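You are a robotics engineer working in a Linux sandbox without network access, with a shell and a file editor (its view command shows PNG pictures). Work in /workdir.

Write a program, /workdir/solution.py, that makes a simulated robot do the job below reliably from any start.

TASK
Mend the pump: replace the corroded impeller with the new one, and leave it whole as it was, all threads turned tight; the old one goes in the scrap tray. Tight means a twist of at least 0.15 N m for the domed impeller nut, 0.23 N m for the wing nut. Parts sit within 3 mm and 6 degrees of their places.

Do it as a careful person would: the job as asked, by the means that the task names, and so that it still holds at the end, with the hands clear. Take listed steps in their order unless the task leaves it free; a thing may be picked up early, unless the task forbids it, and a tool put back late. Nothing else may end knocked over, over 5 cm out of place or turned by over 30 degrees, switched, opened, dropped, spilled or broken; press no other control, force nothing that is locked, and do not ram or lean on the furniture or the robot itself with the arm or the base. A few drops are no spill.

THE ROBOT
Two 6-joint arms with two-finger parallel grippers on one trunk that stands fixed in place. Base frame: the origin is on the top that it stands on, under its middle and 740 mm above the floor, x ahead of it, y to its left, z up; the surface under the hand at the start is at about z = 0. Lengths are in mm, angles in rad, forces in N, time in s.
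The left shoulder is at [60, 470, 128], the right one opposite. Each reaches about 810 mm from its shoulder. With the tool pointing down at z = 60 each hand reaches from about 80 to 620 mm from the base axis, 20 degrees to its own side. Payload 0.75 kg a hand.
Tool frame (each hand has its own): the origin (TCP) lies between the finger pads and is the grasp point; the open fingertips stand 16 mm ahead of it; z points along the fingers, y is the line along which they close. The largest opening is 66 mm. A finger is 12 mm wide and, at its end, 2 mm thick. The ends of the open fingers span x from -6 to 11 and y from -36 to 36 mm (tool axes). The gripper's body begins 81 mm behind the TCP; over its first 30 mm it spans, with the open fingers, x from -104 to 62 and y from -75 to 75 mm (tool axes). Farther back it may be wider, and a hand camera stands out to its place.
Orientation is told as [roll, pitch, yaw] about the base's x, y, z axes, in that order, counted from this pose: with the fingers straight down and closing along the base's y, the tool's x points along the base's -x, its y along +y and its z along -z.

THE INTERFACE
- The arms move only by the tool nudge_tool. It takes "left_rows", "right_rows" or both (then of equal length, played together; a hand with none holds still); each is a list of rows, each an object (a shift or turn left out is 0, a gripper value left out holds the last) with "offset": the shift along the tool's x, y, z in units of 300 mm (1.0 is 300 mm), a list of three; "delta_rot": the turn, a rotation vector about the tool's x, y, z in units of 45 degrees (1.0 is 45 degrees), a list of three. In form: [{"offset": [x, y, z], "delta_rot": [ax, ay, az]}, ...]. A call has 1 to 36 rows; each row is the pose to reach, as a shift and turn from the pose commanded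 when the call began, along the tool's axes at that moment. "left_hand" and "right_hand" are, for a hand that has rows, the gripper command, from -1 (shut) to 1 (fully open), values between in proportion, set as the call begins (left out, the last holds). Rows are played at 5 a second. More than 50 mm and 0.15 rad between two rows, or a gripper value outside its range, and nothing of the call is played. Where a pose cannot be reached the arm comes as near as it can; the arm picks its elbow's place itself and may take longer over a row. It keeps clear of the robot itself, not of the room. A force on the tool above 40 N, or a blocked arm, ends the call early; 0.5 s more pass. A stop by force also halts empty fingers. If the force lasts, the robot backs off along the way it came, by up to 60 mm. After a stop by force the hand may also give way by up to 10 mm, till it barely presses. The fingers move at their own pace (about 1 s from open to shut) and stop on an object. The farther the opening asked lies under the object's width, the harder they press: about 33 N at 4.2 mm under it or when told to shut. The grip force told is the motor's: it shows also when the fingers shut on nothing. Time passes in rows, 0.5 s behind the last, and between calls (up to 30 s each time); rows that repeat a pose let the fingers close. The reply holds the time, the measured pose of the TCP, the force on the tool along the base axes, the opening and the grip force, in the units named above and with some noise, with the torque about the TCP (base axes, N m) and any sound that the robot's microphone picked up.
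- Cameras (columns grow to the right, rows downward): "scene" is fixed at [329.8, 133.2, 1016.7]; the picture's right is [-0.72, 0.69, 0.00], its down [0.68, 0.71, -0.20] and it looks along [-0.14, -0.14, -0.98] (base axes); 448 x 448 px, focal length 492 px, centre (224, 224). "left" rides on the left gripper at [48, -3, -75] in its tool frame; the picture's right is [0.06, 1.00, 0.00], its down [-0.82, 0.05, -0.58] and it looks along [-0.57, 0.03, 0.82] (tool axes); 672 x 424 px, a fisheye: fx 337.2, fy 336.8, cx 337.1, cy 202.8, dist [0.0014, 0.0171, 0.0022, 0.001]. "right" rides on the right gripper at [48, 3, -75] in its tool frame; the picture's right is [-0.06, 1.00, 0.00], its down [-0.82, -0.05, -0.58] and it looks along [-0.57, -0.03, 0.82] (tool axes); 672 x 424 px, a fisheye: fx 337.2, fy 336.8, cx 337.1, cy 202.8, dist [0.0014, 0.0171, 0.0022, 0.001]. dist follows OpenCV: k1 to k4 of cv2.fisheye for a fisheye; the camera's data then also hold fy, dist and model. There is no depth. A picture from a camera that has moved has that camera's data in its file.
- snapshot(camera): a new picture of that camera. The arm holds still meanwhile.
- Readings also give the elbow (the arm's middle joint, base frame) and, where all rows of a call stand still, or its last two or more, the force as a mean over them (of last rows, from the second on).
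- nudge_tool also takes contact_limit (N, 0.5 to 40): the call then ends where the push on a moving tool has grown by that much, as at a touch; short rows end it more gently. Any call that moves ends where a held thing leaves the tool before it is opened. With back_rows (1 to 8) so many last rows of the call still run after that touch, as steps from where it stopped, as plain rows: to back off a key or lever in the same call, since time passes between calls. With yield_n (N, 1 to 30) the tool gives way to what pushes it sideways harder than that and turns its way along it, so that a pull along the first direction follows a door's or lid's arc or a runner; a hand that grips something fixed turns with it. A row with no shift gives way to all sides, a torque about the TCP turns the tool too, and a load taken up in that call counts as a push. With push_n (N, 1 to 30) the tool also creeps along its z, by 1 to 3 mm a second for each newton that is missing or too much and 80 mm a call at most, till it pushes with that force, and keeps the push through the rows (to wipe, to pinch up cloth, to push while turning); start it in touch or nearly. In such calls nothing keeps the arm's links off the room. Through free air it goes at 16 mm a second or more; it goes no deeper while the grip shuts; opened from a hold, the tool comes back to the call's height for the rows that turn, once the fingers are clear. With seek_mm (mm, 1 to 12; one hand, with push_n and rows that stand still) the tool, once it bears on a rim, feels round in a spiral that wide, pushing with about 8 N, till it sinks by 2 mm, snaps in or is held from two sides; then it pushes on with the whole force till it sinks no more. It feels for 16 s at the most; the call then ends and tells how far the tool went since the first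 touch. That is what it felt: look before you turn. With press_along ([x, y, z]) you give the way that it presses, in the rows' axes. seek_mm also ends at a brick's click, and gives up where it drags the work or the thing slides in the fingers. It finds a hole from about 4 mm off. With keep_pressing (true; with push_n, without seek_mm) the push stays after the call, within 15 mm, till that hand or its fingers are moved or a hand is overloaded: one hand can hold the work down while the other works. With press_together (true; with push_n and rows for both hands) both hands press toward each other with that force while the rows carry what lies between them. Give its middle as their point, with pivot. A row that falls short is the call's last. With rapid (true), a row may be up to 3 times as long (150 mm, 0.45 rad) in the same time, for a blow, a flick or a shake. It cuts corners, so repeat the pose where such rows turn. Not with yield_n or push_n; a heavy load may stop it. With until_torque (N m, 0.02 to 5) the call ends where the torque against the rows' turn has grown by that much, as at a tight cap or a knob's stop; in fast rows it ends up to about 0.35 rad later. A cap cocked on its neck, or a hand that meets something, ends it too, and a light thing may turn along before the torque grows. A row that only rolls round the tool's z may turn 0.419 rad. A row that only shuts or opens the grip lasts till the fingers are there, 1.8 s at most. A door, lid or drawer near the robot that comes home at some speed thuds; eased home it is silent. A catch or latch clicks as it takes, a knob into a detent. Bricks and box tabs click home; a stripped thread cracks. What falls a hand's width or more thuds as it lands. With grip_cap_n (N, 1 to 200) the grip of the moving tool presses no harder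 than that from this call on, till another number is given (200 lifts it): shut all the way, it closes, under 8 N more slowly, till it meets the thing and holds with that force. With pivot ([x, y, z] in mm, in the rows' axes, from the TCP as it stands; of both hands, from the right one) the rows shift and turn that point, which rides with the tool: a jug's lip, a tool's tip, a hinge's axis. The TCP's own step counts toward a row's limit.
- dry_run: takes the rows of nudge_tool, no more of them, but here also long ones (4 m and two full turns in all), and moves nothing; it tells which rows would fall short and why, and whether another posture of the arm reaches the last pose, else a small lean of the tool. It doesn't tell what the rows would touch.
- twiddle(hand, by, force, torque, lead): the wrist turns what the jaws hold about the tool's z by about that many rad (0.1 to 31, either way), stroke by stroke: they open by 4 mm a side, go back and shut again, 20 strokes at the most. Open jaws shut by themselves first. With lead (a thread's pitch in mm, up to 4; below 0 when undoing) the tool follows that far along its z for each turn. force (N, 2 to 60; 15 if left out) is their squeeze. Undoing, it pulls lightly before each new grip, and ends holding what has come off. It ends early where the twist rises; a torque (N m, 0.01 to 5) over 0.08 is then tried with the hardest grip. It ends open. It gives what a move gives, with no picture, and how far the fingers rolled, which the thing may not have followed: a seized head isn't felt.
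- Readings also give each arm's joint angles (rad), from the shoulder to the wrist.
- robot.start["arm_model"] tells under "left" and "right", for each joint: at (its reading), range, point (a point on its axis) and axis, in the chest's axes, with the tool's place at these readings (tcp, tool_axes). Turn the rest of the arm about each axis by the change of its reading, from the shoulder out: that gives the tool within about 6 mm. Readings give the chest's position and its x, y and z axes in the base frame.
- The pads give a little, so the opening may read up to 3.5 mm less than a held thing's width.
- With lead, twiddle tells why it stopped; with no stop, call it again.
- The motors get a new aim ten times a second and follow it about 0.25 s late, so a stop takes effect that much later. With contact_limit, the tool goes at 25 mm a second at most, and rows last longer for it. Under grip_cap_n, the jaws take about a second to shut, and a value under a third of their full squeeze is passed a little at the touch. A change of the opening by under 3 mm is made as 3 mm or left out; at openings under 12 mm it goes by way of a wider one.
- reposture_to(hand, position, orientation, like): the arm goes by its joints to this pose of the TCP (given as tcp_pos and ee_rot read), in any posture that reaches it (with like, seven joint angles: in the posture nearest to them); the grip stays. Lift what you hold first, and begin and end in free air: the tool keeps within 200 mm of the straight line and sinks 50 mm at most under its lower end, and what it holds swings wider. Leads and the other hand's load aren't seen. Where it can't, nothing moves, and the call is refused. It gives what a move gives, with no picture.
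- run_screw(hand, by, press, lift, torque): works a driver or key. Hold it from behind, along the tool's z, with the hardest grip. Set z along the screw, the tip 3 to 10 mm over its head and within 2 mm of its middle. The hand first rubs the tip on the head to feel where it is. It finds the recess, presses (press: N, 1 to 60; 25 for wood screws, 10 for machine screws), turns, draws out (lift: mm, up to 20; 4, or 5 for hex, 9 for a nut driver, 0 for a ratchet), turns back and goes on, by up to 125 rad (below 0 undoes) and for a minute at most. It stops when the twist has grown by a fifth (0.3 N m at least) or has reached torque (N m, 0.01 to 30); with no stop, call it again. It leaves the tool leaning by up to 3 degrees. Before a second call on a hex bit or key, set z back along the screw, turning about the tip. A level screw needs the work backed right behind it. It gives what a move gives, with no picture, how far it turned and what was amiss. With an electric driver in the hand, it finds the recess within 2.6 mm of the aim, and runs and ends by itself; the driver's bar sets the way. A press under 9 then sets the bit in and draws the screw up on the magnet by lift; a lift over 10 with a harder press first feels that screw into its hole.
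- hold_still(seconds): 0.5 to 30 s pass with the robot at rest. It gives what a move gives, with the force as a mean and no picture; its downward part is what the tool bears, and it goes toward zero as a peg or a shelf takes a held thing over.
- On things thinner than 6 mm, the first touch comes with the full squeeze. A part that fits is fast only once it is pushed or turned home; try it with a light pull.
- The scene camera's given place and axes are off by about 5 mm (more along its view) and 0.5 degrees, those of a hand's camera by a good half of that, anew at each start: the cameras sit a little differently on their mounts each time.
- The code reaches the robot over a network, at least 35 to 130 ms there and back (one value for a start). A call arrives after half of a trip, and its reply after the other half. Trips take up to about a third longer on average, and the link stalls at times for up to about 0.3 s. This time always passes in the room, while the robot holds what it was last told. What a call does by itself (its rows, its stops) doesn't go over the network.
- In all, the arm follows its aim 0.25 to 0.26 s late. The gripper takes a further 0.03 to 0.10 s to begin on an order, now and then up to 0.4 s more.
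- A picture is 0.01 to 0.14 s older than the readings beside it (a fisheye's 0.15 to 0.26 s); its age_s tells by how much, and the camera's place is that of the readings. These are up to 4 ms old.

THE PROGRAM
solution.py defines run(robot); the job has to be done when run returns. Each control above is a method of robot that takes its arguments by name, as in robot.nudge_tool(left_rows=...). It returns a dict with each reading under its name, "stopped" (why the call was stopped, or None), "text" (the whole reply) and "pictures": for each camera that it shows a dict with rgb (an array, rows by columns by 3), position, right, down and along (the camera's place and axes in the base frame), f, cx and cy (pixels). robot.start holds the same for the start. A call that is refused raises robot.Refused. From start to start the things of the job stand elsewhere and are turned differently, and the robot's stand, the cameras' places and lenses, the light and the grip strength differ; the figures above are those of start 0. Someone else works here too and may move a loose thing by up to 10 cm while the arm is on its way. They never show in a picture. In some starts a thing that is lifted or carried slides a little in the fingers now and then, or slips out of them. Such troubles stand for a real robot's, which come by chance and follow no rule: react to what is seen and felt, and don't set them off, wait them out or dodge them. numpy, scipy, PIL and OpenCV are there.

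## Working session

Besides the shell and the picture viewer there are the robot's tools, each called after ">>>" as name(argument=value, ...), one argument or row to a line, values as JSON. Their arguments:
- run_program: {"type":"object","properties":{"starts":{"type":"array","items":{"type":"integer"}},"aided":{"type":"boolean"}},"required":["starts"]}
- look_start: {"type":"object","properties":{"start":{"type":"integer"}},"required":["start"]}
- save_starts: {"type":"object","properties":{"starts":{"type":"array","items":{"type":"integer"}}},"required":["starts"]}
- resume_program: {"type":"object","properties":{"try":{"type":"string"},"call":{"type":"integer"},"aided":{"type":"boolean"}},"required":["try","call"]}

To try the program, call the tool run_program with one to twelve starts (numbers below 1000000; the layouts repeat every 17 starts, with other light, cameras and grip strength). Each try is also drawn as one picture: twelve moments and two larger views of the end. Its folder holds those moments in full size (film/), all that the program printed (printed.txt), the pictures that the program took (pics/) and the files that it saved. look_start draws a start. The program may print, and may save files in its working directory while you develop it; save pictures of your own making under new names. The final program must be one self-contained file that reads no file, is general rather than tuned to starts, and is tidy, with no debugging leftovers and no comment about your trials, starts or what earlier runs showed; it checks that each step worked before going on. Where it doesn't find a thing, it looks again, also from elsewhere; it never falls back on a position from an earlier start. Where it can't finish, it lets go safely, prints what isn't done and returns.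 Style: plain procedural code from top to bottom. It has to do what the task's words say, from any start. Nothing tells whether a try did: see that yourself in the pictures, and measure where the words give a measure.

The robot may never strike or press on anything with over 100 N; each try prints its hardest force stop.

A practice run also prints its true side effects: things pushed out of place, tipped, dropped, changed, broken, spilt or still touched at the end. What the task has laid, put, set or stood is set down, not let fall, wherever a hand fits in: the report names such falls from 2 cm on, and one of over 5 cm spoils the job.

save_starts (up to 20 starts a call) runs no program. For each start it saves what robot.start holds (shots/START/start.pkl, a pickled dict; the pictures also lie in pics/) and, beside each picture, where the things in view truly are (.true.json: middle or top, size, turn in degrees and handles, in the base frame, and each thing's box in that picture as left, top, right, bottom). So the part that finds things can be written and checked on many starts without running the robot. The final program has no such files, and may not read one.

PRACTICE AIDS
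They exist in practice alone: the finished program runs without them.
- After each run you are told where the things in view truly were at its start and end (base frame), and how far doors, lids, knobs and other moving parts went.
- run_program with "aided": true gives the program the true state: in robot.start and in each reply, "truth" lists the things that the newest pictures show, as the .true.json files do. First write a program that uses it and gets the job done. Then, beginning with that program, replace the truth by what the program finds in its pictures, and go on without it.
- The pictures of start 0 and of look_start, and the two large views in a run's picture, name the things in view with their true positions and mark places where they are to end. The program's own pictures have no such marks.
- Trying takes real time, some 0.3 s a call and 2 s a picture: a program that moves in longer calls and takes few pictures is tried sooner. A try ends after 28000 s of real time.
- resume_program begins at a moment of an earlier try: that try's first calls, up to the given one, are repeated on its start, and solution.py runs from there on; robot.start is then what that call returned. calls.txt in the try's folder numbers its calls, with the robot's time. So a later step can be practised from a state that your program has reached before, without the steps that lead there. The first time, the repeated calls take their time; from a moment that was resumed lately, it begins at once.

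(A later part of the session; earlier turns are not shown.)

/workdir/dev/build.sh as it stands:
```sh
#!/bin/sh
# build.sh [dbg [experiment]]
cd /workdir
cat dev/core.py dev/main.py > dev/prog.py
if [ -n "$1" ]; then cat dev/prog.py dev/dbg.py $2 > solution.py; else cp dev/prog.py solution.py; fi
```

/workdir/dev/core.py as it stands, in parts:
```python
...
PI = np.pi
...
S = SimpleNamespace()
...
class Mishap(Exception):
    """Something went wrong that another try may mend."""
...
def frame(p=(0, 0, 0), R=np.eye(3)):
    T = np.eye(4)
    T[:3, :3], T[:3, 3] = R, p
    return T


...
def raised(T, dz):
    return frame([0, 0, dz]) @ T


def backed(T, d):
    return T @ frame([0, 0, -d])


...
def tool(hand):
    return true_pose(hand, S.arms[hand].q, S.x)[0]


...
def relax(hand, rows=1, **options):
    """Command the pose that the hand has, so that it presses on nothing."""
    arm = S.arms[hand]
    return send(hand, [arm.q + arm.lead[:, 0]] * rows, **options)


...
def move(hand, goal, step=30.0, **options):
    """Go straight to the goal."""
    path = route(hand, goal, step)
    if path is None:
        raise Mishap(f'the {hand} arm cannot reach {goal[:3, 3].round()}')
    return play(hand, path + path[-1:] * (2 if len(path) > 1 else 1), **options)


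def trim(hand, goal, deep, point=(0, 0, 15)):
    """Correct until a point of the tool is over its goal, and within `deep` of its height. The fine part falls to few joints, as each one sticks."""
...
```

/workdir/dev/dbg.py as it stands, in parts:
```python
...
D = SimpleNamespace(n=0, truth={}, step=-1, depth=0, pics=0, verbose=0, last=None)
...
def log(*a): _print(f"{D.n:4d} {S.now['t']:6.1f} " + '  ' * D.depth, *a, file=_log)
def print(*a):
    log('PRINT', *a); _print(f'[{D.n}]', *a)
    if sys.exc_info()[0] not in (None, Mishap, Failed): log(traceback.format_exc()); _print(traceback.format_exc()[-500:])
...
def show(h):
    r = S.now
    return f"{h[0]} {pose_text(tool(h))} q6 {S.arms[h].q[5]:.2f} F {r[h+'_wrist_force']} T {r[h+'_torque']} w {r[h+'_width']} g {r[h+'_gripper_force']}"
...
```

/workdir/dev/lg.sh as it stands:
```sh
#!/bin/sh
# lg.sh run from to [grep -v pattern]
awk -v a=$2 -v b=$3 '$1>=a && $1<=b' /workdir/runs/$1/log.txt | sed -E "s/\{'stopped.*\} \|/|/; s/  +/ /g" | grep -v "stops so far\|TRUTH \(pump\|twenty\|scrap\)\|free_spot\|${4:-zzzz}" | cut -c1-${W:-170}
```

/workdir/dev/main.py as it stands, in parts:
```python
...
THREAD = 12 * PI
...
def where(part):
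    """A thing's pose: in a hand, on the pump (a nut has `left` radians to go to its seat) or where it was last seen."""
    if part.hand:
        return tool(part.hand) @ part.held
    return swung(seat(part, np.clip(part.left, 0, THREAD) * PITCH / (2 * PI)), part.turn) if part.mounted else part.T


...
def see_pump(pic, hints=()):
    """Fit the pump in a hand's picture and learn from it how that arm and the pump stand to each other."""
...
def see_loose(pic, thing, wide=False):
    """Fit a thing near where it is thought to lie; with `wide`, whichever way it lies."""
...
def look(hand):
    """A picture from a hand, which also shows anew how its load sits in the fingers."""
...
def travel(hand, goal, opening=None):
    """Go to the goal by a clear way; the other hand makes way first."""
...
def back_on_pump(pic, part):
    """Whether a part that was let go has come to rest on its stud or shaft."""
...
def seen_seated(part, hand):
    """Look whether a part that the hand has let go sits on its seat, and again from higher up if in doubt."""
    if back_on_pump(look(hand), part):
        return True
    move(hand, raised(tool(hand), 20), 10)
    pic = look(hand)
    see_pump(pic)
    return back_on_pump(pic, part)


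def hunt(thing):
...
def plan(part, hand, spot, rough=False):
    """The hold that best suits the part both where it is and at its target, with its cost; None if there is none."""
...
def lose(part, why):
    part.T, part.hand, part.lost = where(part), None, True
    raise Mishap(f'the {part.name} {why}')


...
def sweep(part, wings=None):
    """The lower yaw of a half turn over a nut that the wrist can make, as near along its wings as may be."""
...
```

>>> resume_program(
  try="057_start331",
  call=277,
  aided=true,
)

```text
start 331: the program ran to its end; ended at 692 s after 78 calls; force stops 0; side effects: none; picture: runs/058_start331/film.png
truly, at the start (base frame, mm): new impeller middle [190.0, -77.0, 10.0], turned 130.0 degrees; blue pump casing middle [172.0, 70.0, 125.0], turned -90.0 degrees; domed impeller nut middle [160.0, 70.0, 136.0], turned -90.0 degrees; wing nut middle [160.0, 128.0, 138.0], turned -90.0 degrees; wing nut middle [160.0, 12.0, 138.0], turned -90.0 degrees; corroded impeller middle [160.0, 70.0, 117.0], turned -90.0 degrees; scrap top [104.0, -259.0, 4.0], turned 108.0 degrees; pump leaflet middle [405.0, 79.0, 133.0], turned -109.0 degrees; scrap tray middle [104.0, -259.0, 16.0], turned 108.0 degrees; twenty tooth gear middle [400.0, 350.0, 10.0], turned -82.0 degrees
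truly, at the end (base frame, mm): new impeller middle [160.0, 70.0, 117.0], turned -90.0 degrees; blue pump casing middle [79.0, 240.0, 29.0], turned -60.0 degrees; domed impeller nut middle [219.0, 253.0, 10.0], turned -83.0 degrees; wing nut middle [159.0, 313.0, 11.0], turned 32.0 degrees; wing nut middle [237.0, 334.0, 11.0], turned 90.0 degrees; corroded impeller middle [105.0, -256.0, 14.0], turned -152.0 degrees; scrap top [104.0, -259.0, 4.0], turned 108.0 degrees; pump leaflet middle [405.0, 79.0, 133.0], turned -109.0 degrees; scrap tray middle [104.0, -259.0, 16.0], turned 108.0 degrees; twenty tooth gear middle [400.0, 350.0, 10.0], turned -82.0 degrees
[289] Mishap: the corroded impeller has slipped out of the fingers.
end t 691.9 calls 355 cpu 11
```

```bash
cd /workdir/dev; W=200 ./lg.sh 058_start331 277 330 'TRUTH' | head -70
```

```text
 277 563.2 ======== step 5 scrap corroded impeller cpu 1
 277 563.2 - plan corroded impeller right [ 108.3 -265.9 4. ] => [ns, 1.87] 
 277 563.2 > take corroded impeller right ns
 278 568.1 - travel left [310. 399.5 320. ] yaw -0.0 lean 0.0 => None | l [308.5 404.2 316.4] yaw -0.3 lean 0.9 q6 0.23 F [-1.4, -0.2, -1.9] T [0.01, -0.04, 0.02] w 34.8 g 0.0
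 279 572.6 - travel right [154.5 53.5 169.5] yaw 60.0 lean 20.6 42 => None | r [144.3 57.4 179.1] yaw 60.1 lean 21.6 q6 0.42 F [-0.2, 1.2, 0.2] T [-0.04, 0.02, 0.02] w 42.0 g 0.0
 280 572.6 fit pump pic280 score 0.71 n 326 [163.7 65.6 5.6] yaw -89.7 lean 0.2 off 
 281 574.3 - travel right [157.7 60.3 152.7] yaw 60.0 lean 20.6 42 => None | r [158.2 61.1 151.8] yaw 60.0 lean 20.9 q6 0.39 F [-0.3, -0.4, 1.1] T [-0.03, -0.02, -0.04] w 42.0 g 0.1
 282 574.3 fit pump pic282 score 0.66 n 284 [161.7 66.4 0.4] yaw -89.9 lean 0.4 off [-0.3 -0.2 0.4 0.2 -0.3 0. ]
 286 579.2 - trim right [160.4 65.5 137.7] yaw 60.0 lean 20.6 1.00 => None | miss [-0.2 -0.3 1.3 -0.2 0.6 -0.3]
 287 580.8 - shut_on right 22.30 2.50 => None r [160. 65.8 136.8] yaw 60.4 lean 21.2 q6 0.39 F [0.2, -1.9, 1.6] T [0.02, 0.09, 0.01] w 22.2 g 32.9
 288 580.8 fit IMPELLER pic288 score 0.43 n 219 [161.1 67.3 106.8] yaw -87.1 lean 0.1 off [ 0. -0.3 -0.3 -0.1 0. 2.8]
 288 580.8 fit IMPELLER pic288 score 0.45 n 222 [161.2 67.5 106.7] yaw -82.0 lean 0.8 off 
 289 580.8 !! stopped in row 7 (right hand): the held thing left the tool; the commanded pose is now the measured one ['stopped in row 7 (right hand): the held thing left the tool; the commanded pose 
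 289 583.2 PRINT Mishap: the corroded impeller has slipped out of the fingers.
 289 583.2 > back_off
 291 587.2 > hunt corroded impeller
 292 591.7 - travel right [ 310. -399.5 320. ] yaw -0.0 lean 0.0 => None | r [ 305.8 -402. 318.3] yaw 0.2 lean 2.0 q6 0.20 F [-2.0, -0.7, -1.5] T [-0.02, 0.0, -0.07] w 41.4 g 0.0
 293 595.2 - travel left [145.1 39.8 225. ] yaw 59.0 lean 0.0 66 => None | l [133.1 37.3 222.7] yaw 58.6 lean 1.5 q6 2.42 F [-0.5, 2.6, -1.5] T [0.0, 0.05, -0.02] w 66.0 g 0.1
 294 595.2 fit pump pic294 score 0.67 n 555 [162.6 66.5 0.3] yaw -89.8 lean 0.2 off [ 0.4 0.7 0.3 0.2 -0.1 0.2]
 294 595.2 fit IMPELLER pic294 score 0.56 n 337 [160.9 66.5 108.4] yaw -84.8 lean 0.9 off [ 0.7 -0.4 1.4 0.7 0.7 5.1]
 294 595.2 - back_on_pump pic294 corroded impeller => True 
 294 595.2 - plan corroded impeller right [ 108.3 -265.9 4. ] => [ns, 1.89] 
 294 595.2 > take corroded impeller right ns
 295 600.2 - travel left [310. 399.5 320. ] yaw -0.0 lean 0.0 => None | l [309.9 402.2 319.3] yaw 0.1 lean 1.5 q6 0.24 F [-0.8, 0.0, -1.4] T [0.01, -0.03, 0.05] w 66.0 g 0.1
 296 604.7 - travel right [157.6 53.6 169.5] yaw 75.1 lean 20.6 42 => None | r [146.9 60. 169.7] yaw 75.5 lean 21.6 q6 0.08 F [0.7, 0.4, 1.8] T [-0.01, 0.01, -0.05] w 41.4 g 0.2
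 297 604.7 fit pump pic297 score 0.69 n 273 [161.2 66.2 -0. ] yaw -89.8 lean 0.4 off [-0.1 0.2 -0. -0.1 -0.4 0.2]
 298 606.4 - travel right [159.3 59.9 152.7] yaw 75.1 lean 20.6 42 => None | r [158.9 59.7 156. ] yaw 75.6 lean 20.7 q6 0.04 F [-0.3, 0.2, 0.4] T [-0.02, -0.03, 0.01] w 41.4 g 0.1
 299 606.4 fit pump pic299 score 0.68 n 278 [161. 66.5 0.8] yaw -89.8 lean 0.6 off [-0.5 -0.1 0.8 -0.1 -0.6 0.1]
 304 612.5 - trim right [161. 65.7 137.7] yaw 75.1 lean 20.6 1.00 => None | miss [-0.1 0.7 1.5 0.6 -0.3 0.1]
 305 614.1 - shut_on right 22.30 2.50 => None r [160.8 64.9 136.5] yaw 74.9 lean 19.8 q6 0.05 F [-0.6, -2.4, 0.3] T [0.04, 0.04, -0.02] w 22.4 g 32.6
 306 614.1 fit IMPELLER pic306 score 0.49 n 215 [161.4 67.2 106.8] yaw -85.7 lean 0.7 off [ 1. -0.3 -0.5 -0.6 0.4 4.1]
 306 614.1 fit IMPELLER pic306 score 0.50 n 214 [161.3 67.3 106.9] yaw -85.7 lean 1.1 off 
 307 617.5 - target_now corroded impeller [ 108.3 -265.9 4. ] => [ 108.3 -265.9 4. ] yaw -150.0 lean 0.0 
 307 617.5 > hover corroded impeller [ 108.3 -265.9 4. ] yaw -150.0 lean 0.0 110
 308 623.3 - travel right [ 106.5 -266.1 144. ] yaw 10.7 lean 19.5 => None | r [ 107.6 -265.8 146.1] yaw 10.1 lean 19.8 q6 1.55 F [0.7, 0.5, -1.2] T [0.04, 0.04, 0.05] w 22.4 g 32.9
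 309 623.3 fit IMPELLER pic309 score 0.46 n 215 [ 109.2 -265.6 116.7] yaw -151.2 lean 0.2 off [ 0.3 0. 0.3 0.3 -0.3 -0.6]
 309 623.3 fit IMPELLER pic309 score 0.48 n 215 [ 109. -265.6 116.4] yaw -150.3 lean 1.2 off 
 309 623.3 > set_down corroded impeller [ 108.3 -265.9 4. ] yaw -150.0 lean 0.0
 309 623.3 > hover corroded impeller [ 108.3 -265.9 4. ] yaw -150.0 lean 0.0 14
 310 626.1 - travel right [ 106.7 -266. 47.7] yaw 11.3 lean 19.7 => None | r [ 106. -265.4 45.7] yaw 10.9 lean 19.8 q6 1.74 F [1.3, -0.7, 0.0] T [-0.04, -0.03, -0.03] w 22.4 g 33.0
 311 626.1 fit IMPELLER pic311 score 0.51 n 216 [ 107.7 -265.2 16.5] yaw -149.7 lean 0.5 off [ 0.3 -0.1 0.1 -0.4 0.2 0.7]
 311 626.1 fit IMPELLER pic311 score 0.50 n 218 [ 107.6 -265.3 16.7] yaw -151.8 lean 1.1 off 
 314 630.8 - press right 4.50 => None | r [ 107.9 -264.1 33.5] yaw 11.0 lean 19.9 q6 1.77 F [-2.8, -6.7, 20.4] T [-0.11, 0.04, -0.03] w 22.4 g 33.0
 314 630.8 > release corroded impeller
 318 635.4 fit IMPELLER pic318 score 0.58 n 326 [ 108.7 -259.8 4.7] yaw -150.5 lean 0.7 off [-1.5 -3.9 0.7 0.5 0.5 -0.9]
 318 635.4 - see_loose pic318 corroded impeller => True 
 319 635.4 ======== step 6 push_on new impeller cpu 7
 319 635.4 - plan new impeller left None => [ns, 4.07] 
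 319 635.4 - plan new impeller right None => [ns, 3.26] 
 319 635.4 > take new impeller left ns
 320 640.3 - travel right [ 310. -399.5 320. ] yaw -0.0 lean 0.0 => None | r [ 305.1 -399. 319.2] yaw 1.5 lean 2.5 q6 0.19 F [-1.7, 0.3, -1.6] T [-0.02, -0.01, -0.05] w 42.2 g 0.1
 322 649.6 - travel left [182.3 -72.7 83.9] yaw 147.4 lean 11.5 42 => None | l [176.9 -77.7 84.5] yaw 147.4 lean 12.6 q6 -2.27 F [-1.0, -1.4, 0.9] T [0.01, 0.08, 0.0] w 41.8 g 0.2
 323 649.6 fit WING_NUT pic323 score 0.00 n 0 [239.4 330.7 0.5] yaw -91.1 lean 0.0 off [-0. -0. 0. -0. 0. 0.]
 323 649.6 fit WING_NUT pic323 score 0.00 n 0 [160.1 308.8 1.5] yaw -149.5 lean 0.0 off [ 0. -0. 0. 0. 0. -0.]
 323 649.6 fit IMPELLER pic323 score 0.69 n 332 [191.5 -79.9 0.5] yaw 129.8 lean 0.5 off [ 3.7 2.1 -4.7 -0.3 0.5 -2.7]
 323 649.6 - keyed_side pic323 [191.5 -79.9 0.5] yaw 129.8 lean 0.5 => [191.5 -79.9 0.5] yaw 129.8 lean 0.5 
 323 649.6 - see_loose pic323 new impeller => True 
 324 651.5 - travel left [184.2 -74.7 45.9] yaw 144.8 lean 11.5 42 => None | l [184.5 -74.1 47.5] yaw 144.6 lean 11.5 q6 -2.33 F [-0.2, -0.2, 0.5] T [0.04, -0.01, 0.07] w 41.8 g 0.0
 325 651.5 fit WING_NUT pic325 score 0.00 n 0 [239.4 330.7 0.5] yaw -91.1 lean 0.0 off [ 0. -0. 0. -0. 0. 0.]
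 325 651.5 fit WING_NUT pic325 score 0.00 n 0 [160.1 308.8 1.5] yaw -149.5 lean 0.0 off [ 0. -0. 0. 0. 0. -0.]
 325 651.5 fit IMPELLER pic325 score 0.70 n 309 [191.6 -79.8 -0.1] yaw 129.8 lean 0.7 off [ 0. -0.2 -0.6 -0.1 0.7 0. ]
 325 651.5 - keyed_side pic325 [191.6 -79.8 -0.1] yaw 129.8 lean 0.7 => [191.6 -79.8 -0.1] yaw 129.8 lean 0.7 
 325 651.5 - see_loose pic325 new impeller => True 
```

```bash
cd /workdir/dev; python - <<'E'
def edit(path, pairs):
    s=open(path).read()
    for a,b in pairs:
        assert s.count(a)==1,(a,s.count(a))
        s=s.replace(a,b)
    open(path,'w').write(s)
edit('main.py',[('''    pic = look(hand)
    see_pump(pic)
    low = sweep(part, see_wings''','''    pic = look(hand)
    see_pump(pic)
    if part.left > THREAD - 2 * PI and not back_on_pump(pic, part):
        lose(part, 'is no longer on its thread')
    low = sweep(part, see_wings'''),
("part.T, part.hand, part.lost = where(part), None, True","part.T, part.hand, part.mounted, part.lost = where(part), None, False, True")])
E
grep "==== step" ../runs/057_start324/log.txt
cat > x34.py <<'E'
RESUME = ('057_start324', int(open('/workdir/dev/arg.txt').read()), 9)
LAST = 10
def prepare():
    part = S.wings[0]; hand = S.main
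    hold, _ = plan(part, hand, None)
    travel(hand, backed(where(part) @ hold.T, 50), 42); see_loose(look(hand), part)
    travel(hand, backed(where(part) @ hold.T, 20)); see_loose(look(hand), part)
    goal = backed(where(part) @ hold.T, 9)
    move(hand, goal, 6); trim(hand, goal, 1.0)
    relax(hand, 7, opening=0); log(show(hand))
    part.hand, part.held = hand, inv(hold.T); S.arms[hand].grip = 15.7
    try: move(hand, raised(tool(hand), 50), 8)
    except Mishap as m: print('test', m)
    log(show(hand))
E
grep "==== step 9" ../runs/057_start324/log.txt | awk '{print $1}' > arg.txt; cat arg.txt; ./build.sh dbg dev/x34.py
```

```text
   0    0.0  ======== step 0 survey cpu 1
  23   74.9  ======== step 1 lay_aside wing nut cpu 21
 101  222.8  ======== step 2 lay_aside wing nut cpu 24
 167  358.0  ======== step 3 lay_aside casing cpu 28
 191  399.0  ======== step 4 lay_aside domed nut cpu 35
 268  537.6  ======== step 5 scrap corroded impeller cpu 39
 293  576.0  ======== step 6 push_on new impeller cpu 43
 326  629.6  ======== step 7 screw_on domed nut cpu 47
 441  815.6  ======== step 8 push_on casing cpu 51
 474  861.9  ======== step 9 screw_on wing nut cpu 55
 566 1017.8  ======== step 10 screw_on wing nut cpu 61
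 646 1165.7  ======== step 11 clear_away cpu 69
474
```

>>> resume_program(
  try="057_start324",
  call=474,
  aided=true,
)

```text
start 324: the program ran to its end; ended at 1060 s after 127 calls; force stops 0; side effects: none; picture: runs/059_start324/film.png
truly, at the start (base frame, mm): new impeller middle [209.0, -68.0, 10.0], turned 82.0 degrees; blue pump casing middle [171.0, 70.0, 125.0], turned -90.0 degrees; domed impeller nut middle [160.0, 70.0, 136.0], turned -90.0 degrees; wing nut middle [160.0, 128.0, 138.0], turned -90.0 degrees; wing nut middle [160.0, 12.0, 138.0], turned -90.0 degrees; corroded impeller middle [160.0, 70.0, 117.0], turned -90.0 degrees; scrap top [262.0, -269.0, 4.0], turned -115.0 degrees; pump leaflet middle [464.0, 76.0, 133.0], turned -100.0 degrees; scrap tray middle [262.0, -269.0, 16.0], turned -115.0 degrees; twenty tooth gear middle [400.0, 350.0, 10.0], turned -82.0 degrees
truly, at the end (base frame, mm): new impeller middle [160.0, 70.0, 117.0], turned -92.0 degrees; blue pump casing middle [172.0, 70.0, 125.0], turned -90.0 degrees; domed impeller nut middle [160.0, 70.0, 136.0], turned 21.0 degrees; wing nut middle [260.0, 288.0, 11.0], turned 90.0 degrees; wing nut middle [160.0, 12.0, 138.0], turned -25.0 degrees; corroded impeller middle [263.0, -271.0, 14.0], turned -33.0 degrees; scrap top [262.0, -269.0, 4.0], turned -115.0 degrees; pump leaflet middle [464.0, 76.0, 133.0], turned -100.0 degrees; scrap tray middle [262.0, -269.0, 16.0], turned -115.0 degrees; twenty tooth gear middle [400.0, 350.0, 10.0], turned -82.0 degrees
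[483] test the wing nut hangs by its wings
end t 1059.8 calls 601 cpu 10
```

```bash
cd /workdir/dev; W=200 ./lg.sh 059_start324 474 520 'fit IMP|n 0 ' | head -70
cat > x35.py <<'E'
RESUME = ('057_start324', 191, 4)
LAST = 5
_take_over = take_over
def take_over(part, hand, T):
    if not hasattr(D, 'done'):
        D.done = 1
        move(hand, frame([4, 4, 3]) @ tool(hand), 5)
        relax(hand, 4, opening=35); relax(hand, 5, opening=0)
        raise Mishap('test: dropped')
    _take_over(part, hand, T)
E
./build.sh dbg dev/x35.py
```

```text
 474 862.0 - plan wing nut left None => [ns, 1.43] 
 475 866.8 - travel left [268.5 209.7 71.8] yaw 59.0 lean 0.0 42 => None | l [271.1 208.1 73.1] yaw 59.3 lean 0.3 q6 1.88 F [0.6, 0.6, 0.1] T [0.01, 0.0, -0.02] w 42.3 g 0.1
 476 866.8 fit WING_NUT pic476 score 0.80 n 26 [259.3 290. 0.8] yaw 90.8 lean 0.4 off [ 0.7 1.5 0.5 -0.4 0.1 0. ]
 476 866.8 fit IMPELLER pic476 score 0.00 n 0 [161.1 71.4 107. ] yaw -89.3 lean 0.0 off [ 0. -0. 0. 0. 0. -0.]
 476 866.8 fit WING_NUT pic476 score 0.65 n 179 [267.5 211.1 2.6] yaw 61.0 lean 0.4 off [ 0.7 1.7 -0.2 -0.3 0.1 1.9]
 476 866.8 - see_loose pic476 wing nut => True 
 477 868.6 - travel left [267.5 211.2 41.6] yaw 61.0 lean 0.0 => None | l [266.8 211. 42.5] yaw 60.9 lean 0.3 q6 1.92 F [-0.5, 0.3, 1.1] T [0.01, 0.0, -0.05] w 42.3 g 0.1
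 478 868.6 fit WING_NUT pic478 score 0.70 n 88 [259.5 289.5 1.4] yaw 89.3 lean 0.5 off [ 0.2 1.4 1. -0.3 -0.4 -1.5]
 478 868.6 fit IMPELLER pic478 score 0.00 n 0 [161.1 71.4 107. ] yaw -89.3 lean 0.0 off [-0. 0. 0. -0. -0. 0.]
 478 868.6 fit WING_NUT pic478 score 0.67 n 194 [267.4 211.3 2.4] yaw 60.0 lean 0.6 off [-0.1 0. -0.2 0.1 -0.6 -1. ]
 478 868.6 - see_loose pic478 wing nut => True 
 481 872.5 - trim left [267.4 211.2 30.4] yaw 60.0 lean 0.0 1.00 => None | miss [0. 0.5 0.8 0.3 0.1 0.1]
 482 872.5 TRUTH wing nut (267.0, 210.0, 11.0, 58.0, 0)
 482 874.4 l [267.2 211. 29.6] yaw 59.9 lean 0.2 q6 1.90 F [0.0, -0.8, 0.5] T [0.0, -0.01, 0.01] w 2.7 g 32.8
 483 874.4 TRUTH wing nut (267.0, 210.0, 61.0, 58.0, 0)
 483 876.9 PRINT test the wing nut hangs by its wings
 483 876.9 l [266.4 211.1 79.9] yaw 60.0 lean 0.2 q6 1.90 F [-0.2, -0.4, -1.2] T [-0.01, -0.03, -0.01] w 2.7 g 32.6
 483 876.9 ======== step 9 screw_on wing nut cpu 2
 483 876.9 - target_now wing nut None => None 
 483 876.9 > put_aside wing nut [left]
 483 876.9 - target_now wing nut [ 60. 230. 0.] => [ 60. 230. 0.] yaw -0.0 lean 0.0 
 483 876.9 > hover wing nut [ 60. 230. 0.] yaw -0.0 lean 0.0 60
 484 876.9 TRUTH wing nut (260.0, 288.0, 11.0, 90.0, 0)
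 484 876.9 TRUTH wing nut (64.0, 232.0, 69.0, -1.0, 1)
 484 880.5 - travel left [ 60. 230. 87.] yaw -0.0 lean 0.0 => None | l [ 62.1 232.4 86.1] yaw 0.1 lean 0.8 q6 1.54 F [-0.2, -2.3, 0.3] T [0.05, 0.0, 0.02] w 2.7 g 32.7
 485 880.5 fit WING_NUT pic485 score 0.70 n 87 [ 63.1 232.7 58.1] yaw -1.0 lean 0.7 off [ 0.6 0.1 -1.1 0.1 0.1 -1. ]
 485 880.5 fit WING_NUT pic485 score 0.70 n 87 [ 63.1 232.8 58. ] yaw -1.0 lean 0.7 off 
 485 880.5 > set_down wing nut [ 60. 230. 0.] yaw -0.0 lean 0.0
 485 880.5 > hover wing nut [ 60. 230. 0.] yaw -0.0 lean 0.0 14
 486 880.5 TRUTH wing nut (61.0, 228.0, 23.0, 0.0, 0)
 486 882.4 - travel left [ 59.3 229.9 42.1] yaw 1.0 lean 0.2 => None | l [ 60. 229.2 40.3] yaw 0.9 lean 0.2 q6 1.55 F [0.4, -0.2, 0.0] T [0.04, 0.0, -0.04] w 2.7 g 33.3
 487 882.4 fit WING_NUT pic487 score 0.65 n 85 [ 60.7 229.4 12. ] yaw -0.0 lean 0.2 off [ 0.2 0. -0.2 -0.1 0.2 0.1]
 487 882.4 fit WING_NUT pic487 score 0.66 n 78 [ 60.8 229.4 11.6] yaw -0.1 lean 1.2 off 
 488 882.4 TRUTH wing nut (61.0, 228.0, 15.0, 0.0, 0)
 489 884.1 TRUTH wing nut (260.0, 288.0, 11.0, 90.0, 0)
 489 884.1 TRUTH wing nut (60.0, 228.0, 12.0, 0.0, 0)
 490 885.4 TRUTH wing nut (60.0, 228.0, 11.0, 0.0, 1)
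 490 886.8 - press left 4.50 => None | l [ 59.3 228.5 28.3] yaw 0.9 lean 0.4 q6 1.56 F [-1.6, 5.2, 18.3] T [0.2, 0.14, -0.07] w 2.7 g 33.3
 490 886.8 > release wing nut
 492 887.8 TRUTH wing nut (60.0, 228.0, 11.0, 0.0, 0)
 493 889.1 TRUTH wing nut (260.0, 288.0, 11.0, 90.0, 0)
 494 890.9 fit WING_NUT pic494 score 0.74 n 199 [261.9 292.4 -0.6] yaw 91.9 lean 0.3 off [ 3. -1.1 -0.9 -0.2 -0.1 1. ]
 494 890.9 fit IMPELLER pic494 score 0.00 n 0 [161.1 71.4 107. ] yaw -89.3 lean 0.0 off [ 0. -0. 0. 0. 0. 0.]
 494 890.9 fit WING_NUT pic494 score 0.65 n 193 [ 60.1 228.9 1. ] yaw 0.8 lean 0.5 off [-0.1 0.3 0.9 -0.4 -0.3 0.8]
 494 890.9 - see_loose pic494 wing nut => True 
 494 890.9 - plan wing nut left None => [ns, 1.29] 
 494 890.9 > take wing nut left ns
 495 892.7 - travel left [ 60. 229. 70.] yaw 0.8 lean 0.0 42 => None | l [ 59.3 227.7 70.1] yaw 0.6 lean 0.1 q6 1.54 F [0.0, -0.1, -1.1] T [-0.04, -0.03, 0.01] w 41.7 g 0.2
 496 892.7 fit WING_NUT pic496 score 0.72 n 199 [262.3 292.3 -1.1] yaw 93.0 lean 0.3 off [ 3. -1.5 -1.4 -0.3 -0.1 2.1]
 496 892.7 fit IMPELLER pic496 score 0.00 n 0 [161.1 71.4 107. ] yaw -89.3 lean 0.0 off [ 0. -0. 0. 0. 0. -0.]
 496 892.7 fit WING_NUT pic496 score 0.64 n 189 [ 59.7 228.8 1.5] yaw 1.3 lean 0.4 off [-0.4 -0.2 0.6 -0. -0.4 0.5]
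 496 892.7 fit WING_NUT pic496 score 0.64 n 189 [ 59.7 228.8 1.5] yaw 1.5 lean 0.4 off 
 496 892.7 - see_loose pic496 wing nut => True 
 497 897.0 - travel left [ 59.6 228.8 36.5] yaw 1.3 lean 0.0 42 => None | l [ 60.6 229.7 34.2] yaw 1.8 lean 0.2 q6 1.57 F [-0.3, -0.5, 0.3] T [0.02, 0.0, 0.0] w 41.7 g 0.0
 498 897.0 fit WING_NUT pic498 score 0.75 n 204 [261.7 292.4 -0.4] yaw 92.4 lean 0.3 off [ 3.1 -0.9 -0.7 -0.2 -0.2 1.6]
 498 897.0 fit IMPELLER pic498 score 0.00 n 0 [161.1 71.4 107. ] yaw -89.3 lean 0.0 off [-0. -0. 0. 0. -0. 0.]
 498 897.0 fit WING_NUT pic498 score 0.61 n 194 [ 59.6 228.7 2. ] yaw 0.7 lean 0.4 off [-0.1 -0. 0.5 -0.1 -0.3 -0.7]
 498 897.0 - see_loose pic498 wing nut => True 
 501 900.8 - trim left [ 59.5 228.8 21. ] yaw 0.7 lean 0.0 1.00 => None | miss [ 0.1 -0.5 0.2 -0.2 -0.1 0.3]
 502 902.4 - shut_on left 15.70 2.50 => None l [ 59.6 228.9 21. ] yaw 0.4 lean 0.2 q6 1.54 F [0.1, 0.8, 0.0] T [-0.03, -0.02, 0.0] w 15.4 g 32.6
 503 902.4 fit WING_NUT pic503 score 0.64 n 147 [ 60.2 229.3 0.7] yaw -0.1 lean 0.4 off [ 0.8 0.2 -1.2 0.3 -0.3 -0.8]
 503 902.4 fit WING_NUT pic503 score 0.64 n 149 [ 60.5 229.4 0.3] yaw -0.2 lean 0.7 off 
 504 902.4 TRUTH wing nut (60.0, 229.0, 58.0, 0.0, 0)
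 504 904.4 - target_now wing nut None => [161.8 13.4 127. ] yaw 0.7 lean 0.0 
 504 904.4 - sweep wing nut => 3.14 
 504 904.4 > line_up wing nut <lambda> 142.00
 505 904.4 TRUTH wing nut (159.0, 12.0, 159.0, -1.0, 1)
 505 911.3 - travel left [161. 13.3 174.2] yaw -0.0 lean 0.0 => None | l [159. 12.8 169.2] yaw -0.8 lean 0.6 q6 1.30 F [0.2, -2.9, 0.8] T [0.01, 0.02, -0.01] w 15.4 g 32.5
 506 911.3 fit WING_NUT pic506 score 0.69 n 145 [159.5 13.2 149.5] yaw -1.0 lean 0.4 off [-0.2 0. 0.5 -0.3 0.2 0.2]
 506 911.3 fit WING_NUT pic506 score 0.69 n 145 [159.6 13.2 149.4] yaw -1.0 lean 0.4 off 
```

>>> resume_program(
  try="057_start324",
  call=191,
  aided=true,
)

```text
start 324: the program ran to its end; ended at 656 s after 105 calls; force stops 0; side effects: none; picture: runs/060_start324/film.png
truly, at the start (base frame, mm): new impeller middle [209.0, -68.0, 10.0], turned 82.0 degrees; blue pump casing middle [171.0, 70.0, 125.0], turned -90.0 degrees; domed impeller nut middle [160.0, 70.0, 136.0], turned -90.0 degrees; wing nut middle [160.0, 128.0, 138.0], turned -90.0 degrees; wing nut middle [160.0, 12.0, 138.0], turned -90.0 degrees; corroded impeller middle [160.0, 70.0, 117.0], turned -90.0 degrees; scrap top [262.0, -269.0, 4.0], turned -115.0 degrees; pump leaflet middle [464.0, 76.0, 133.0], turned -100.0 degrees; scrap tray middle [262.0, -269.0, 16.0], turned -115.0 degrees; twenty tooth gear middle [400.0, 350.0, 10.0], turned -82.0 degrees
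truly, at the end (base frame, mm): new impeller middle [209.0, -68.0, 10.0], turned 82.0 degrees; blue pump casing middle [73.0, 228.0, 29.0], turned -91.0 degrees; domed impeller nut middle [288.0, 182.0, 10.0], turned -88.0 degrees; wing nut middle [260.0, 288.0, 11.0], turned 90.0 degrees; wing nut middle [267.0, 210.0, 11.0], turned 60.0 degrees; corroded impeller middle [160.0, 70.0, 117.0], turned -90.0 degrees; scrap top [262.0, -269.0, 4.0], turned -115.0 degrees; pump leaflet middle [464.0, 76.0, 133.0], turned -100.0 degrees; twenty tooth gear middle [400.0, 350.0, 10.0], turned -82.0 degrees; scrap tray middle [262.0, -269.0, 16.0], turned -115.0 degrees
[251] Mishap: test: dropped.
[255] Mishap: the domed nut is no longer on its thread.
[282] Mishap: the domed nut is not where it was.
[290] Mishap: the domed nut lies otherwise than it seemed.
[294] Mishap: the domed nut lies otherwise than it seemed.
end t 656.5 calls 296 cpu 40
```

```bash
cd /workdir/dev; W=200 ./lg.sh 060_start324 248 300 'n 0 |fit pump' | head -130
```

```text
 248 512.5 TRUTH domed impeller nut (159.0, 70.0, 154.0, -45.0, 1)
 249 514.3 TRUTH domed impeller nut (162.0, 75.0, 156.0, -45.0, 1)
 250 515.6 TRUTH domed impeller nut (285.0, 196.0, 10.0, 92.0, 90)
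 250 515.6 !! None ['heard: thud']
 251 518.5 PRINT Mishap: test: dropped.
 251 518.5 > back_off
 253 522.1 > unscrew domed nut
 254 525.1 - travel left [160.8 70.7 199.3] yaw -41.4 lean 0.0 35 => None | l [161.9 70.4 200.3] yaw -40.9 lean 0.3 q6 0.57 F [-0.2, 2.7, -1.2] T [-0.03, -0.03, -0.03] w 34.6 g 0.1
 255 525.1 fit pump pic255 score 0.76 n 358 [160.5 70.6 0.1] yaw -89.5 lean 0.1 off [ 0. -0.4 0.1 0. -0.1 -0.2]
 255 525.1 fit DOMED_NUT pic255 score 0.39 n 120 [157.7 72.8 126.2] yaw -89.4 lean 0.2 off 
 255 525.1 - back_on_pump pic255 domed nut => False 
 255 525.1 PRINT Mishap: the domed nut is no longer on its thread.
 255 525.1 > back_off
 255 525.1 > hunt domed nut
 256 529.9 - travel left [145.5 45. 225. ] yaw 59.2 lean 0.0 66 => None | l [145.7 44.7 225.1] yaw 59.0 lean 0.2 q6 2.36 F [-0.2, 3.0, -1.3] T [0.01, 0.01, -0.04] w 65.5 g 0.1
 257 529.9 fit pump pic257 score 0.70 n 446 [161.4 70.8 -0.3] yaw -89.3 lean 0.4 off [ 0. -0.2 -0.3 0.4 0. 0. ]
 257 529.9 fit DOMED_NUT pic257 score 0.37 n 117 [162.5 66.3 134.2] yaw -89.4 lean 0.1 off 
 257 529.9 - back_on_pump pic257 domed nut => False 
 257 529.9 fit DOMED_NUT pic257 score 0.50 n 121 [ 38.1 187.9 12.9] yaw 125.7 lean 88.8 off 
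 257 529.9 fit DOMED_NUT pic257 score 0.00 n 0 [186.5 120.1 -0. ] yaw -0.0 lean 0.0 off 
 257 529.9 fit DOMED_NUT pic257 score 0.00 n 0 [208. 134.2 4. ] yaw 177.5 lean 90.0 off 
 257 529.9 fit DOMED_NUT pic257 score 0.00 n 0 [205.5 135.8 -0. ] yaw -0.0 lean 0.0 off 
 257 529.9 fit DOMED_NUT pic257 score 0.66 n 94 [174.8 208.3 14.7] yaw -104.4 lean 89.9 off 
 257 529.9 fit DOMED_NUT pic257 score 0.57 n 150 [276.4 198.8 9.2] yaw 87.7 lean 90.0 off 
 257 529.9 fit DOMED_NUT pic257 score 0.48 n 124 [168.7 42.7 120. ] yaw -145.7 lean 89.3 off 
 257 529.9 fit DOMED_NUT pic257 score 0.52 n 124 [150.4 77.9 115.4] yaw 75.5 lean 90.0 off 
 257 529.9 fit DOMED_NUT pic257 score 0.37 n 146 [171.3 93.5 105.6] yaw -67.2 lean 90.0 off 
 257 529.9 fit DOMED_NUT pic257 score 0.41 n 70 [173.2 130. 109.3] yaw 84.6 lean 89.9 off 
 257 529.9 fit DOMED_NUT pic257 score 0.41 n 125 [165.3 40.2 124.9] yaw -145.9 lean 89.2 off 
 257 529.9 fit DOMED_NUT pic257 score 0.42 n 104 [161.1 122.3 121. ] yaw -108.2 lean 89.1 off 
 257 529.9 fit DOMED_NUT pic257 score 0.41 n 125 [162.7 37.8 137.6] yaw -146.0 lean 89.2 off 
 257 529.9 fit DOMED_NUT pic257 score 0.48 n 125 [158. 112. 138.5] yaw -108.2 lean 89.6 off 
 257 529.9 - find domed nut [pic257] [] [160.8 70.8 144.5] 200 => True 
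 257 529.9 > inspect domed nut
 258 538.3 - travel left [286.4 198.5 67.2] yaw 60.0 lean 0.0 35 => None | l [284.8 197.3 69.2] yaw 59.9 lean 0.7 q6 1.88 F [0.1, -0.7, 0.8] T [0.01, 0.02, 0.04] w 34.6 g 0.2
 259 538.3 fit DOMED_NUT pic259 score 0.47 n 124 [277.4 194.7 7.5] yaw 88.1 lean 87.9 off [-4.2 -1.4 1.1 -2.1 -0.7 0. ]
 259 538.3 fit DOMED_NUT pic259 score 0.49 n 127 [277.1 198.1 8.2] yaw 92.7 lean 89.4 off 
 259 538.3 fit DOMED_NUT pic259 score 0.59 n 122 [276.6 201.5 11.6] yaw 24.2 lean 81.8 off 
 259 538.3 fit DOMED_NUT pic259 score 0.61 n 125 [277.3 194.5 8.6] yaw 30.8 lean 85.2 off 
 259 538.3 fit DOMED_NUT pic259 score 0.60 n 125 [277.3 196. 8.7] yaw 115.7 lean 84.9 off 
 259 538.3 fit DOMED_NUT pic259 score 0.60 n 125 [277.4 196.1 8.5] yaw 45.0 lean 84.9 off 
 259 538.3 - see_loose pic259 domed nut => True 
 259 538.3 - plan domed nut left [180. 270. 0.] => [None, inf] 
 259 538.3 - plan domed nut left [180. 270. 0.] False => [None, inf] 
 259 538.3 - plan domed nut right [ 130. -120. 0.] False => [None, inf] 
 259 538.3 - plan domed nut left [180. 270. 0.] True => [None, inf] 
 259 538.3 - plan domed nut right [ 130. -120. 0.] True => [None, inf] 
 259 538.3 > drag_out domed nut
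 259 538.3 - plan_drag domed nut => [left, [288.1 190.4 35.8] yaw -75.0 lean 0.0, [ 9.1 -69.4 0. ]] 
 260 548.8 - travel left [288.1 190.4 65.8] yaw -75.0 lean 0.0 0 => None | l [289.9 190.2 65.5] yaw -74.8 lean 0.1 q6 -0.46 F [0.7, 0.3, 0.7] T [0.04, 0.0, 0.04] w 0.0 g 25.9
 261 548.8 TRUTH shaft seal (160.0, 70.0, 103.0, -90.0, 0)
 261 548.8 fit DOMED_NUT pic261 score 0.44 n 123 [276.4 194.9 11.7] yaw 86.6 lean 89.8 off [ 0.6 2.3 -0.9 -0.2 1.6 -0. ]
 261 548.8 - see_loose pic261 domed nut => True 
 263 550.8 TRUTH domed impeller nut (285.0, 194.0, 10.0, 92.0, 90)
 264 552.8 TRUTH domed impeller nut (285.0, 189.0, 10.0, 93.0, 90)
 265 559.2 > hunt domed nut
 266 565.1 - travel left [325. 119.5 225. ] yaw 169.3 lean 0.0 66 => None | l [323.8 118.6 223.7] yaw 169.6 lean 0.2 q6 -2.43 F [-1.9, 1.2, -0.5] T [0.0, -0.01, 0.05] w 65.5 g 0.0
 267 565.1 fit DOMED_NUT pic267 score 0.69 n 77 [403.3 287.9 13.6] yaw 87.7 lean 89.7 off 
 267 565.1 fit DOMED_NUT pic267 score 0.48 n 122 [282.8 194. -0.4] yaw -0.0 lean 0.2 off 
 267 565.1 - find domed nut [pic267] [] [295.5 125. 11.8] 200 => True 
 267 565.1 > inspect domed nut
 268 569.5 - travel left [282.8 194. 67.6] yaw -150.0 lean 0.0 35 => None | l [285.4 192.9 67.7] yaw -150.2 lean 0.2 q6 -1.77 F [0.3, -0.1, 1.2] T [0.04, 0.03, -0.01] w 34.6 g 0.1
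 269 569.5 fit DOMED_NUT pic269 score 0.35 n 120 [284. 190.1 0.6] yaw -0.0 lean 0.8 off [ 1.1 -3.8 1. -0.8 -0.2 -0. ]
 269 569.5 fit DOMED_NUT pic269 score 0.40 n 125 [281. 199.7 7.8] yaw 10.2 lean 88.0 off 
 269 569.5 fit DOMED_NUT pic269 score 0.57 n 121 [283.7 199.6 4.8] yaw 80.9 lean 83.5 off 
 269 569.5 fit DOMED_NUT pic269 score 0.60 n 123 [278.5 198.5 0.3] yaw 88.4 lean 84.0 off 
 269 569.5 fit DOMED_NUT pic269 score 0.63 n 123 [278. 198.3 -1.1] yaw 90.4 lean 84.1 off 
 269 569.5 fit DOMED_NUT pic269 score 0.62 n 124 [277.9 198.2 -1.3] yaw 92.4 lean 84.0 off 
 269 569.5 - see_loose pic269 domed nut => True 
 269 569.5 - plan domed nut left [180. 270. 0.] => [None, inf] 
 269 569.5 - plan domed nut left [180. 270. 0.] False => [None, inf] 
 269 569.5 - plan domed nut right [ 130. -120. 0.] False => [None, inf] 
 269 569.5 - plan domed nut left [180. 270. 0.] True => [None, inf] 
 269 569.5 - plan domed nut right [ 130. -120. 0.] True => [None, inf] 
 269 569.5 > drag_out domed nut
 269 569.5 - plan_drag domed nut => [left, [280.2 185. 26.3] yaw -75.0 lean 0.0, [ 9.1 -69.4 0. ]] 
 270 578.8 - travel left [280.2 185. 56.3] yaw -75.0 lean 0.0 0 => None | l [279.2 185.4 56.6] yaw -75.3 lean 0.2 q6 -0.44 F [0.8, 0.7, 0.8] T [0.05, 0.0, -0.03] w 0.0 g 25.6
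 271 578.8 fit DOMED_NUT pic271 score 0.42 n 132 [286.7 198.1 2.6] yaw 8.1 lean 89.7 off [ 8.7 2.6 1.5 -0.3 0.4 0. ]
 271 578.8 - see_loose pic271 domed nut => True 
 272 578.8 TRUTH domed impeller nut (285.0, 187.0, 10.0, 91.0, 90)
 273 580.9 TRUTH domed impeller nut (286.0, 184.0, 10.0, -83.0, 90)
 274 583.1 TRUTH domed impeller nut (288.0, 182.0, 10.0, -88.0, 90)
 275 589.3 > hunt domed nut
 276 595.3 - travel left [326.7 113.1 225. ] yaw 169.1 lean 0.0 66 => None | l [328.4 114.9 223.8] yaw 169.4 lean 0.9 q6 -2.44 F [-2.1, 2.2, -1.6] T [-0.01, -0.01, 0.01] w 66.0 g 0.0
 277 595.3 fit DOMED_NUT pic277 score 0.46 n 133 [287. 185.6 17.7] yaw 180.0 lean 0.2 off 
 277 595.3 - find domed nut [pic277] [] [297.2 118.8 2.6] 200 => True 
 277 595.3 > inspect domed nut
 278 598.8 - travel left [287. 185.5 65.7] yaw 180.0 lean 0.0 35 => None | l [286.8 185.8 66.7] yaw -179.9 lean 0.7 q6 -2.28 F [-0.1, 0.3, 0.4] T [0.0, 0.03, 0.02] w 34.9 g 0.2
 279 598.8 fit DOMED_NUT pic279 score 0.36 n 125 [288.4 183.5 19. ] yaw -180.0 lean 0.3 off [ 1.5 2. -1.3 0.1 0.3 -0. ]
 279 598.8 fit DOMED_NUT pic279 score 0.60 n 109 [279.8 183.2 10.2] yaw -87.1 lean 89.9 off 
 279 598.8 fit DOMED_NUT pic279 score 0.58 n 124 [288.7 193.7 12.9] yaw -104.7 lean 86.7 off 
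 279 598.8 fit DOMED_NUT pic279 score 0.60 n 125 [288.9 193.6 13.2] yaw 110.9 lean 86.8 off 
 279 598.8 fit DOMED_NUT pic279 score 0.60 n 123 [289. 193.6 13.3] yaw 105.1 lean 86.8 off 
 279 598.8 fit DOMED_NUT pic279 score 0.59 n 125 [288.6 193.7 12.7] yaw 112.8 lean 86.7 off 
 279 598.8 - see_loose pic279 domed nut => True 
 279 598.8 - plan domed nut left [180. 270. 0.] => [None, inf] 
 279 598.8 - plan domed nut left [180. 270. 0.] False => [None, inf] 
 279 598.8 - plan domed nut right [ 130. -120. 0.] False => [None, inf] 
 279 598.8 - plan domed nut left [180. 270. 0.] True => [ns, 21.52] 
 279 598.8 - plan domed nut right [ 130. -120. 0.] True => [ns, 23.33] 
 279 598.8 > take domed nut left ns
 281 616.9 - travel left [298.1 154. 64.2] yaw 105.0 lean 34.4 36.15 => None | l [299. 153.6 62.2] yaw 104.7 lean 34.5 q6 2.81 F [-0.1, 0.0, 0.4] T [-0.02, 0.01, 0.0] w 34.9 g 0.0
 282 616.9 fit DOMED_NUT pic282 score 0.36 n 110 [286.6 191. 8.4] yaw -176.4 lean 90.0 off [-2.5 -4.3 2.5 0. -0.1 0. ]
 282 616.9 fit DOMED_NUT pic282 score 0.40 n 144 [288.1 179.7 18.7] yaw -180.0 lean 0.8 off 
 282 616.9 - see_loose pic282 domed nut => False 
 282 616.9 PRINT Mishap: the domed nut is not where it was.
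 282 616.9 > back_off
 284 621.7 > hunt domed nut
 285 624.7 - travel left [286.2 153.9 225. ] yaw 83.7 lean 0.0 66 => None | l [284.8 154.5 223.7] yaw 83.9 lean 0.1 q6 2.38 F [1.5, -2.5, 1.5] T [0.03, 0.01, 0.0] w 66.0 g 0.0
 286 624.7 fit DOMED_NUT pic286 score 0.53 n 124 [278.3 187.6 12.3] yaw 100.6 lean 89.7 off 
 286 624.7 fit DOMED_NUT pic286 score 0.44 n 84 [404.3 296.4 10.9] yaw 63.1 lean 89.6 off 
 286 624.7 fit DOMED_NUT pic286 score 0.68 n 81 [166.6 110.7 107.2] yaw -180.0 lean 89.4 off 
 286 624.7 fit DOMED_NUT pic286 score 0.67 n 81 [175.6 110.4 119.8] yaw 179.9 lean 89.6 off 
 286 624.7 - find domed nut [pic286] [] [289.5 183.7 12.7] 200 => True 
 286 624.7 > inspect domed nut
 287 629.4 - travel left [288.1 189.4 70.3] yaw 60.0 lean 0.0 35 => None | l [288.9 190.6 72.4] yaw 60.2 lean 0.1 q6 1.89 F [0.3, 0.2, 0.3] T [0.0, 0.04, -0.02] w 34.9 g 0.0
 288 629.4 fit DOMED_NUT pic288 score 0.36 n 134 [280.2 183.2 8.5] yaw -80.1 lean 89.8 off [-4.8 -3.9 1.1 0.2 -0.9 -0. ]
 288 629.4 fit DOMED_NUT pic288 score 0.48 n 128 [280.1 183.6 9.1] yaw 92.6 lean 89.3 off 
 288 629.4 fit DOMED_NUT pic288 score 0.59 n 124 [288.2 180.4 8.8] yaw -124.8 lean 77.2 off 
 288 629.4 fit DOMED_NUT pic288 score 0.61 n 125 [288.2 180.4 8.9] yaw -131.2 lean 77.1 off 
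 288 629.4 fit DOMED_NUT pic288 score 0.61 n 123 [288.2 180.4 8.8] yaw -102.9 lean 77.1 off 
 288 629.4 fit DOMED_NUT pic288 score 0.62 n 122 [288.2 180.5 8.6] yaw -110.9 lean 77.1 off 
 288 629.4 - see_loose pic288 domed nut => True 
 288 629.4 - plan domed nut left [180. 270. 0.] => [None, inf] 
 288 629.4 - plan domed nut left [180. 270. 0.] False => [None, inf] 
 288 629.4 - plan domed nut right [ 130. -120. 0.] False => [None, inf] 
 288 629.4 - plan domed nut left [180. 270. 0.] True => [ns, 42.35] 
 288 629.4 - plan domed nut right [ 130. -120. 0.] True => [ns, 46.02] 
 288 629.4 > take domed nut left ns
 289 641.0 - travel left [295.5 158.3 62.5] yaw -75.0 lean 25.8 36.28 => None | l [296.6 156.6 61.8] yaw -75.1 lean 25.8 q6 -0.33 F [0.7, -1.1, 1.4] T [-0.01, 0.01, -0.03] w 34.9 g 0.0
```

```bash
cd /workdir/dev; W=200 ./lg.sh 060_start324 289 300 'n 0 |fit pump' | head -40; cat vf.py; python vf.py 060_start324 70 259 261 269 271 279 282 288 290 294
```

```text
 289 641.0 - travel left [295.5 158.3 62.5] yaw -75.0 lean 25.8 36.28 => None | l [296.6 156.6 61.8] yaw -75.1 lean 25.8 q6 -0.33 F [0.7, -1.1, 1.4] T [-0.01, 0.01, -0.03] w 34.9 g 0.0
 290 641.0 fit DOMED_NUT pic290 score 0.47 n 91 [288.8 175.5 7.1] yaw -177.1 lean 78.0 off [-0.4 -0.8 -5.2 0.9 -0. -0. ]
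 290 641.0 fit DOMED_NUT pic290 score 0.40 n 126 [286.8 179.6 8.3] yaw -174.4 lean 89.1 off 
 290 641.0 fit DOMED_NUT pic290 score 0.56 n 125 [285.4 192.4 16.6] yaw -155.2 lean 78.8 off 
 290 641.0 fit DOMED_NUT pic290 score 0.55 n 126 [285.3 191.9 19.2] yaw 133.8 lean 79.1 off 
 290 641.0 fit DOMED_NUT pic290 score 0.59 n 126 [285.7 187.3 18.2] yaw 136.5 lean 80.8 off 
 290 641.0 fit DOMED_NUT pic290 score 0.59 n 125 [285.7 187.3 18.6] yaw 139.5 lean 80.8 off 
 290 641.0 - see_loose pic290 domed nut => True 
 290 641.0 PRINT Mishap: the domed nut lies otherwise than it seemed.
 290 641.0 > back_off
 292 647.9 - plan domed nut left [180. 270. 0.] => [ns, 12.65] 
 292 647.9 > take domed nut left ns
 293 651.7 - travel left [289. 138.4 63.7] yaw -86.1 lean 39.0 35 => None | l [288. 137.9 62.7] yaw -86.3 lean 39.1 q6 -0.44 F [1.2, 0.0, 0.0] T [0.0, 0.03, 0.0] w 34.9 g 0.0
 294 651.7 fit DOMED_NUT pic294 score 0.33 n 99 [285.4 186.4 17.5] yaw -176.1 lean 81.8 off [-0.4 -0.5 1. -0.9 -0.2 0. ]
 294 651.7 fit DOMED_NUT pic294 score 0.43 n 125 [288.4 178.8 24.5] yaw 180.0 lean 0.5 off 
 294 651.7 - see_loose pic294 domed nut => True 
 294 651.7 PRINT Mishap: the domed nut lies otherwise than it seemed.
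 294 651.7 > back_off
"""vf.py run half n...: the fits of these pictures"""
from o2 import *
run, half = sys.argv[1], float(sys.argv[2]); pics = pictures(run); fits = unpickle(rundir(run) + '/fits.pkl'); ims = []
size = 320
for n in map(int, sys.argv[3:]):
    p = ready(pics[n])
    for k, name, T, edges, score in [f for f in fits if f[0] == n]:
        c = apply(T, edges[:, :3].mean(0)); uv = project(p, c)[0]; s = size / (2 * (half if name not in ('pump', 'TRAY', 'CASING') else 85) * p.f[0] / norm(c))
        A = np.array([[s, 0, size / 2 - s * uv[0]], [0, s, size / 2 - s * uv[1]]])
        im = cv2.warpAffine(np.ascontiguousarray(p.rgb[:, :, ::-1]), A, (size, size), flags=cv2.INTER_CUBIC)
        for u, v in project(p, apply(T, edges[:, :3])) @ A[:, :2].T + A[:, 2]: cv2.circle(im, (int(round(u)), int(round(v))), 1, (0, 255, 0), -1)
        cv2.putText(im, f'{n} {name} {score:.2f} {len(edges)}', (2, 14), 0, .5, (255, 255, 255)); ims.append(im)
sheet(ims, 5)
```

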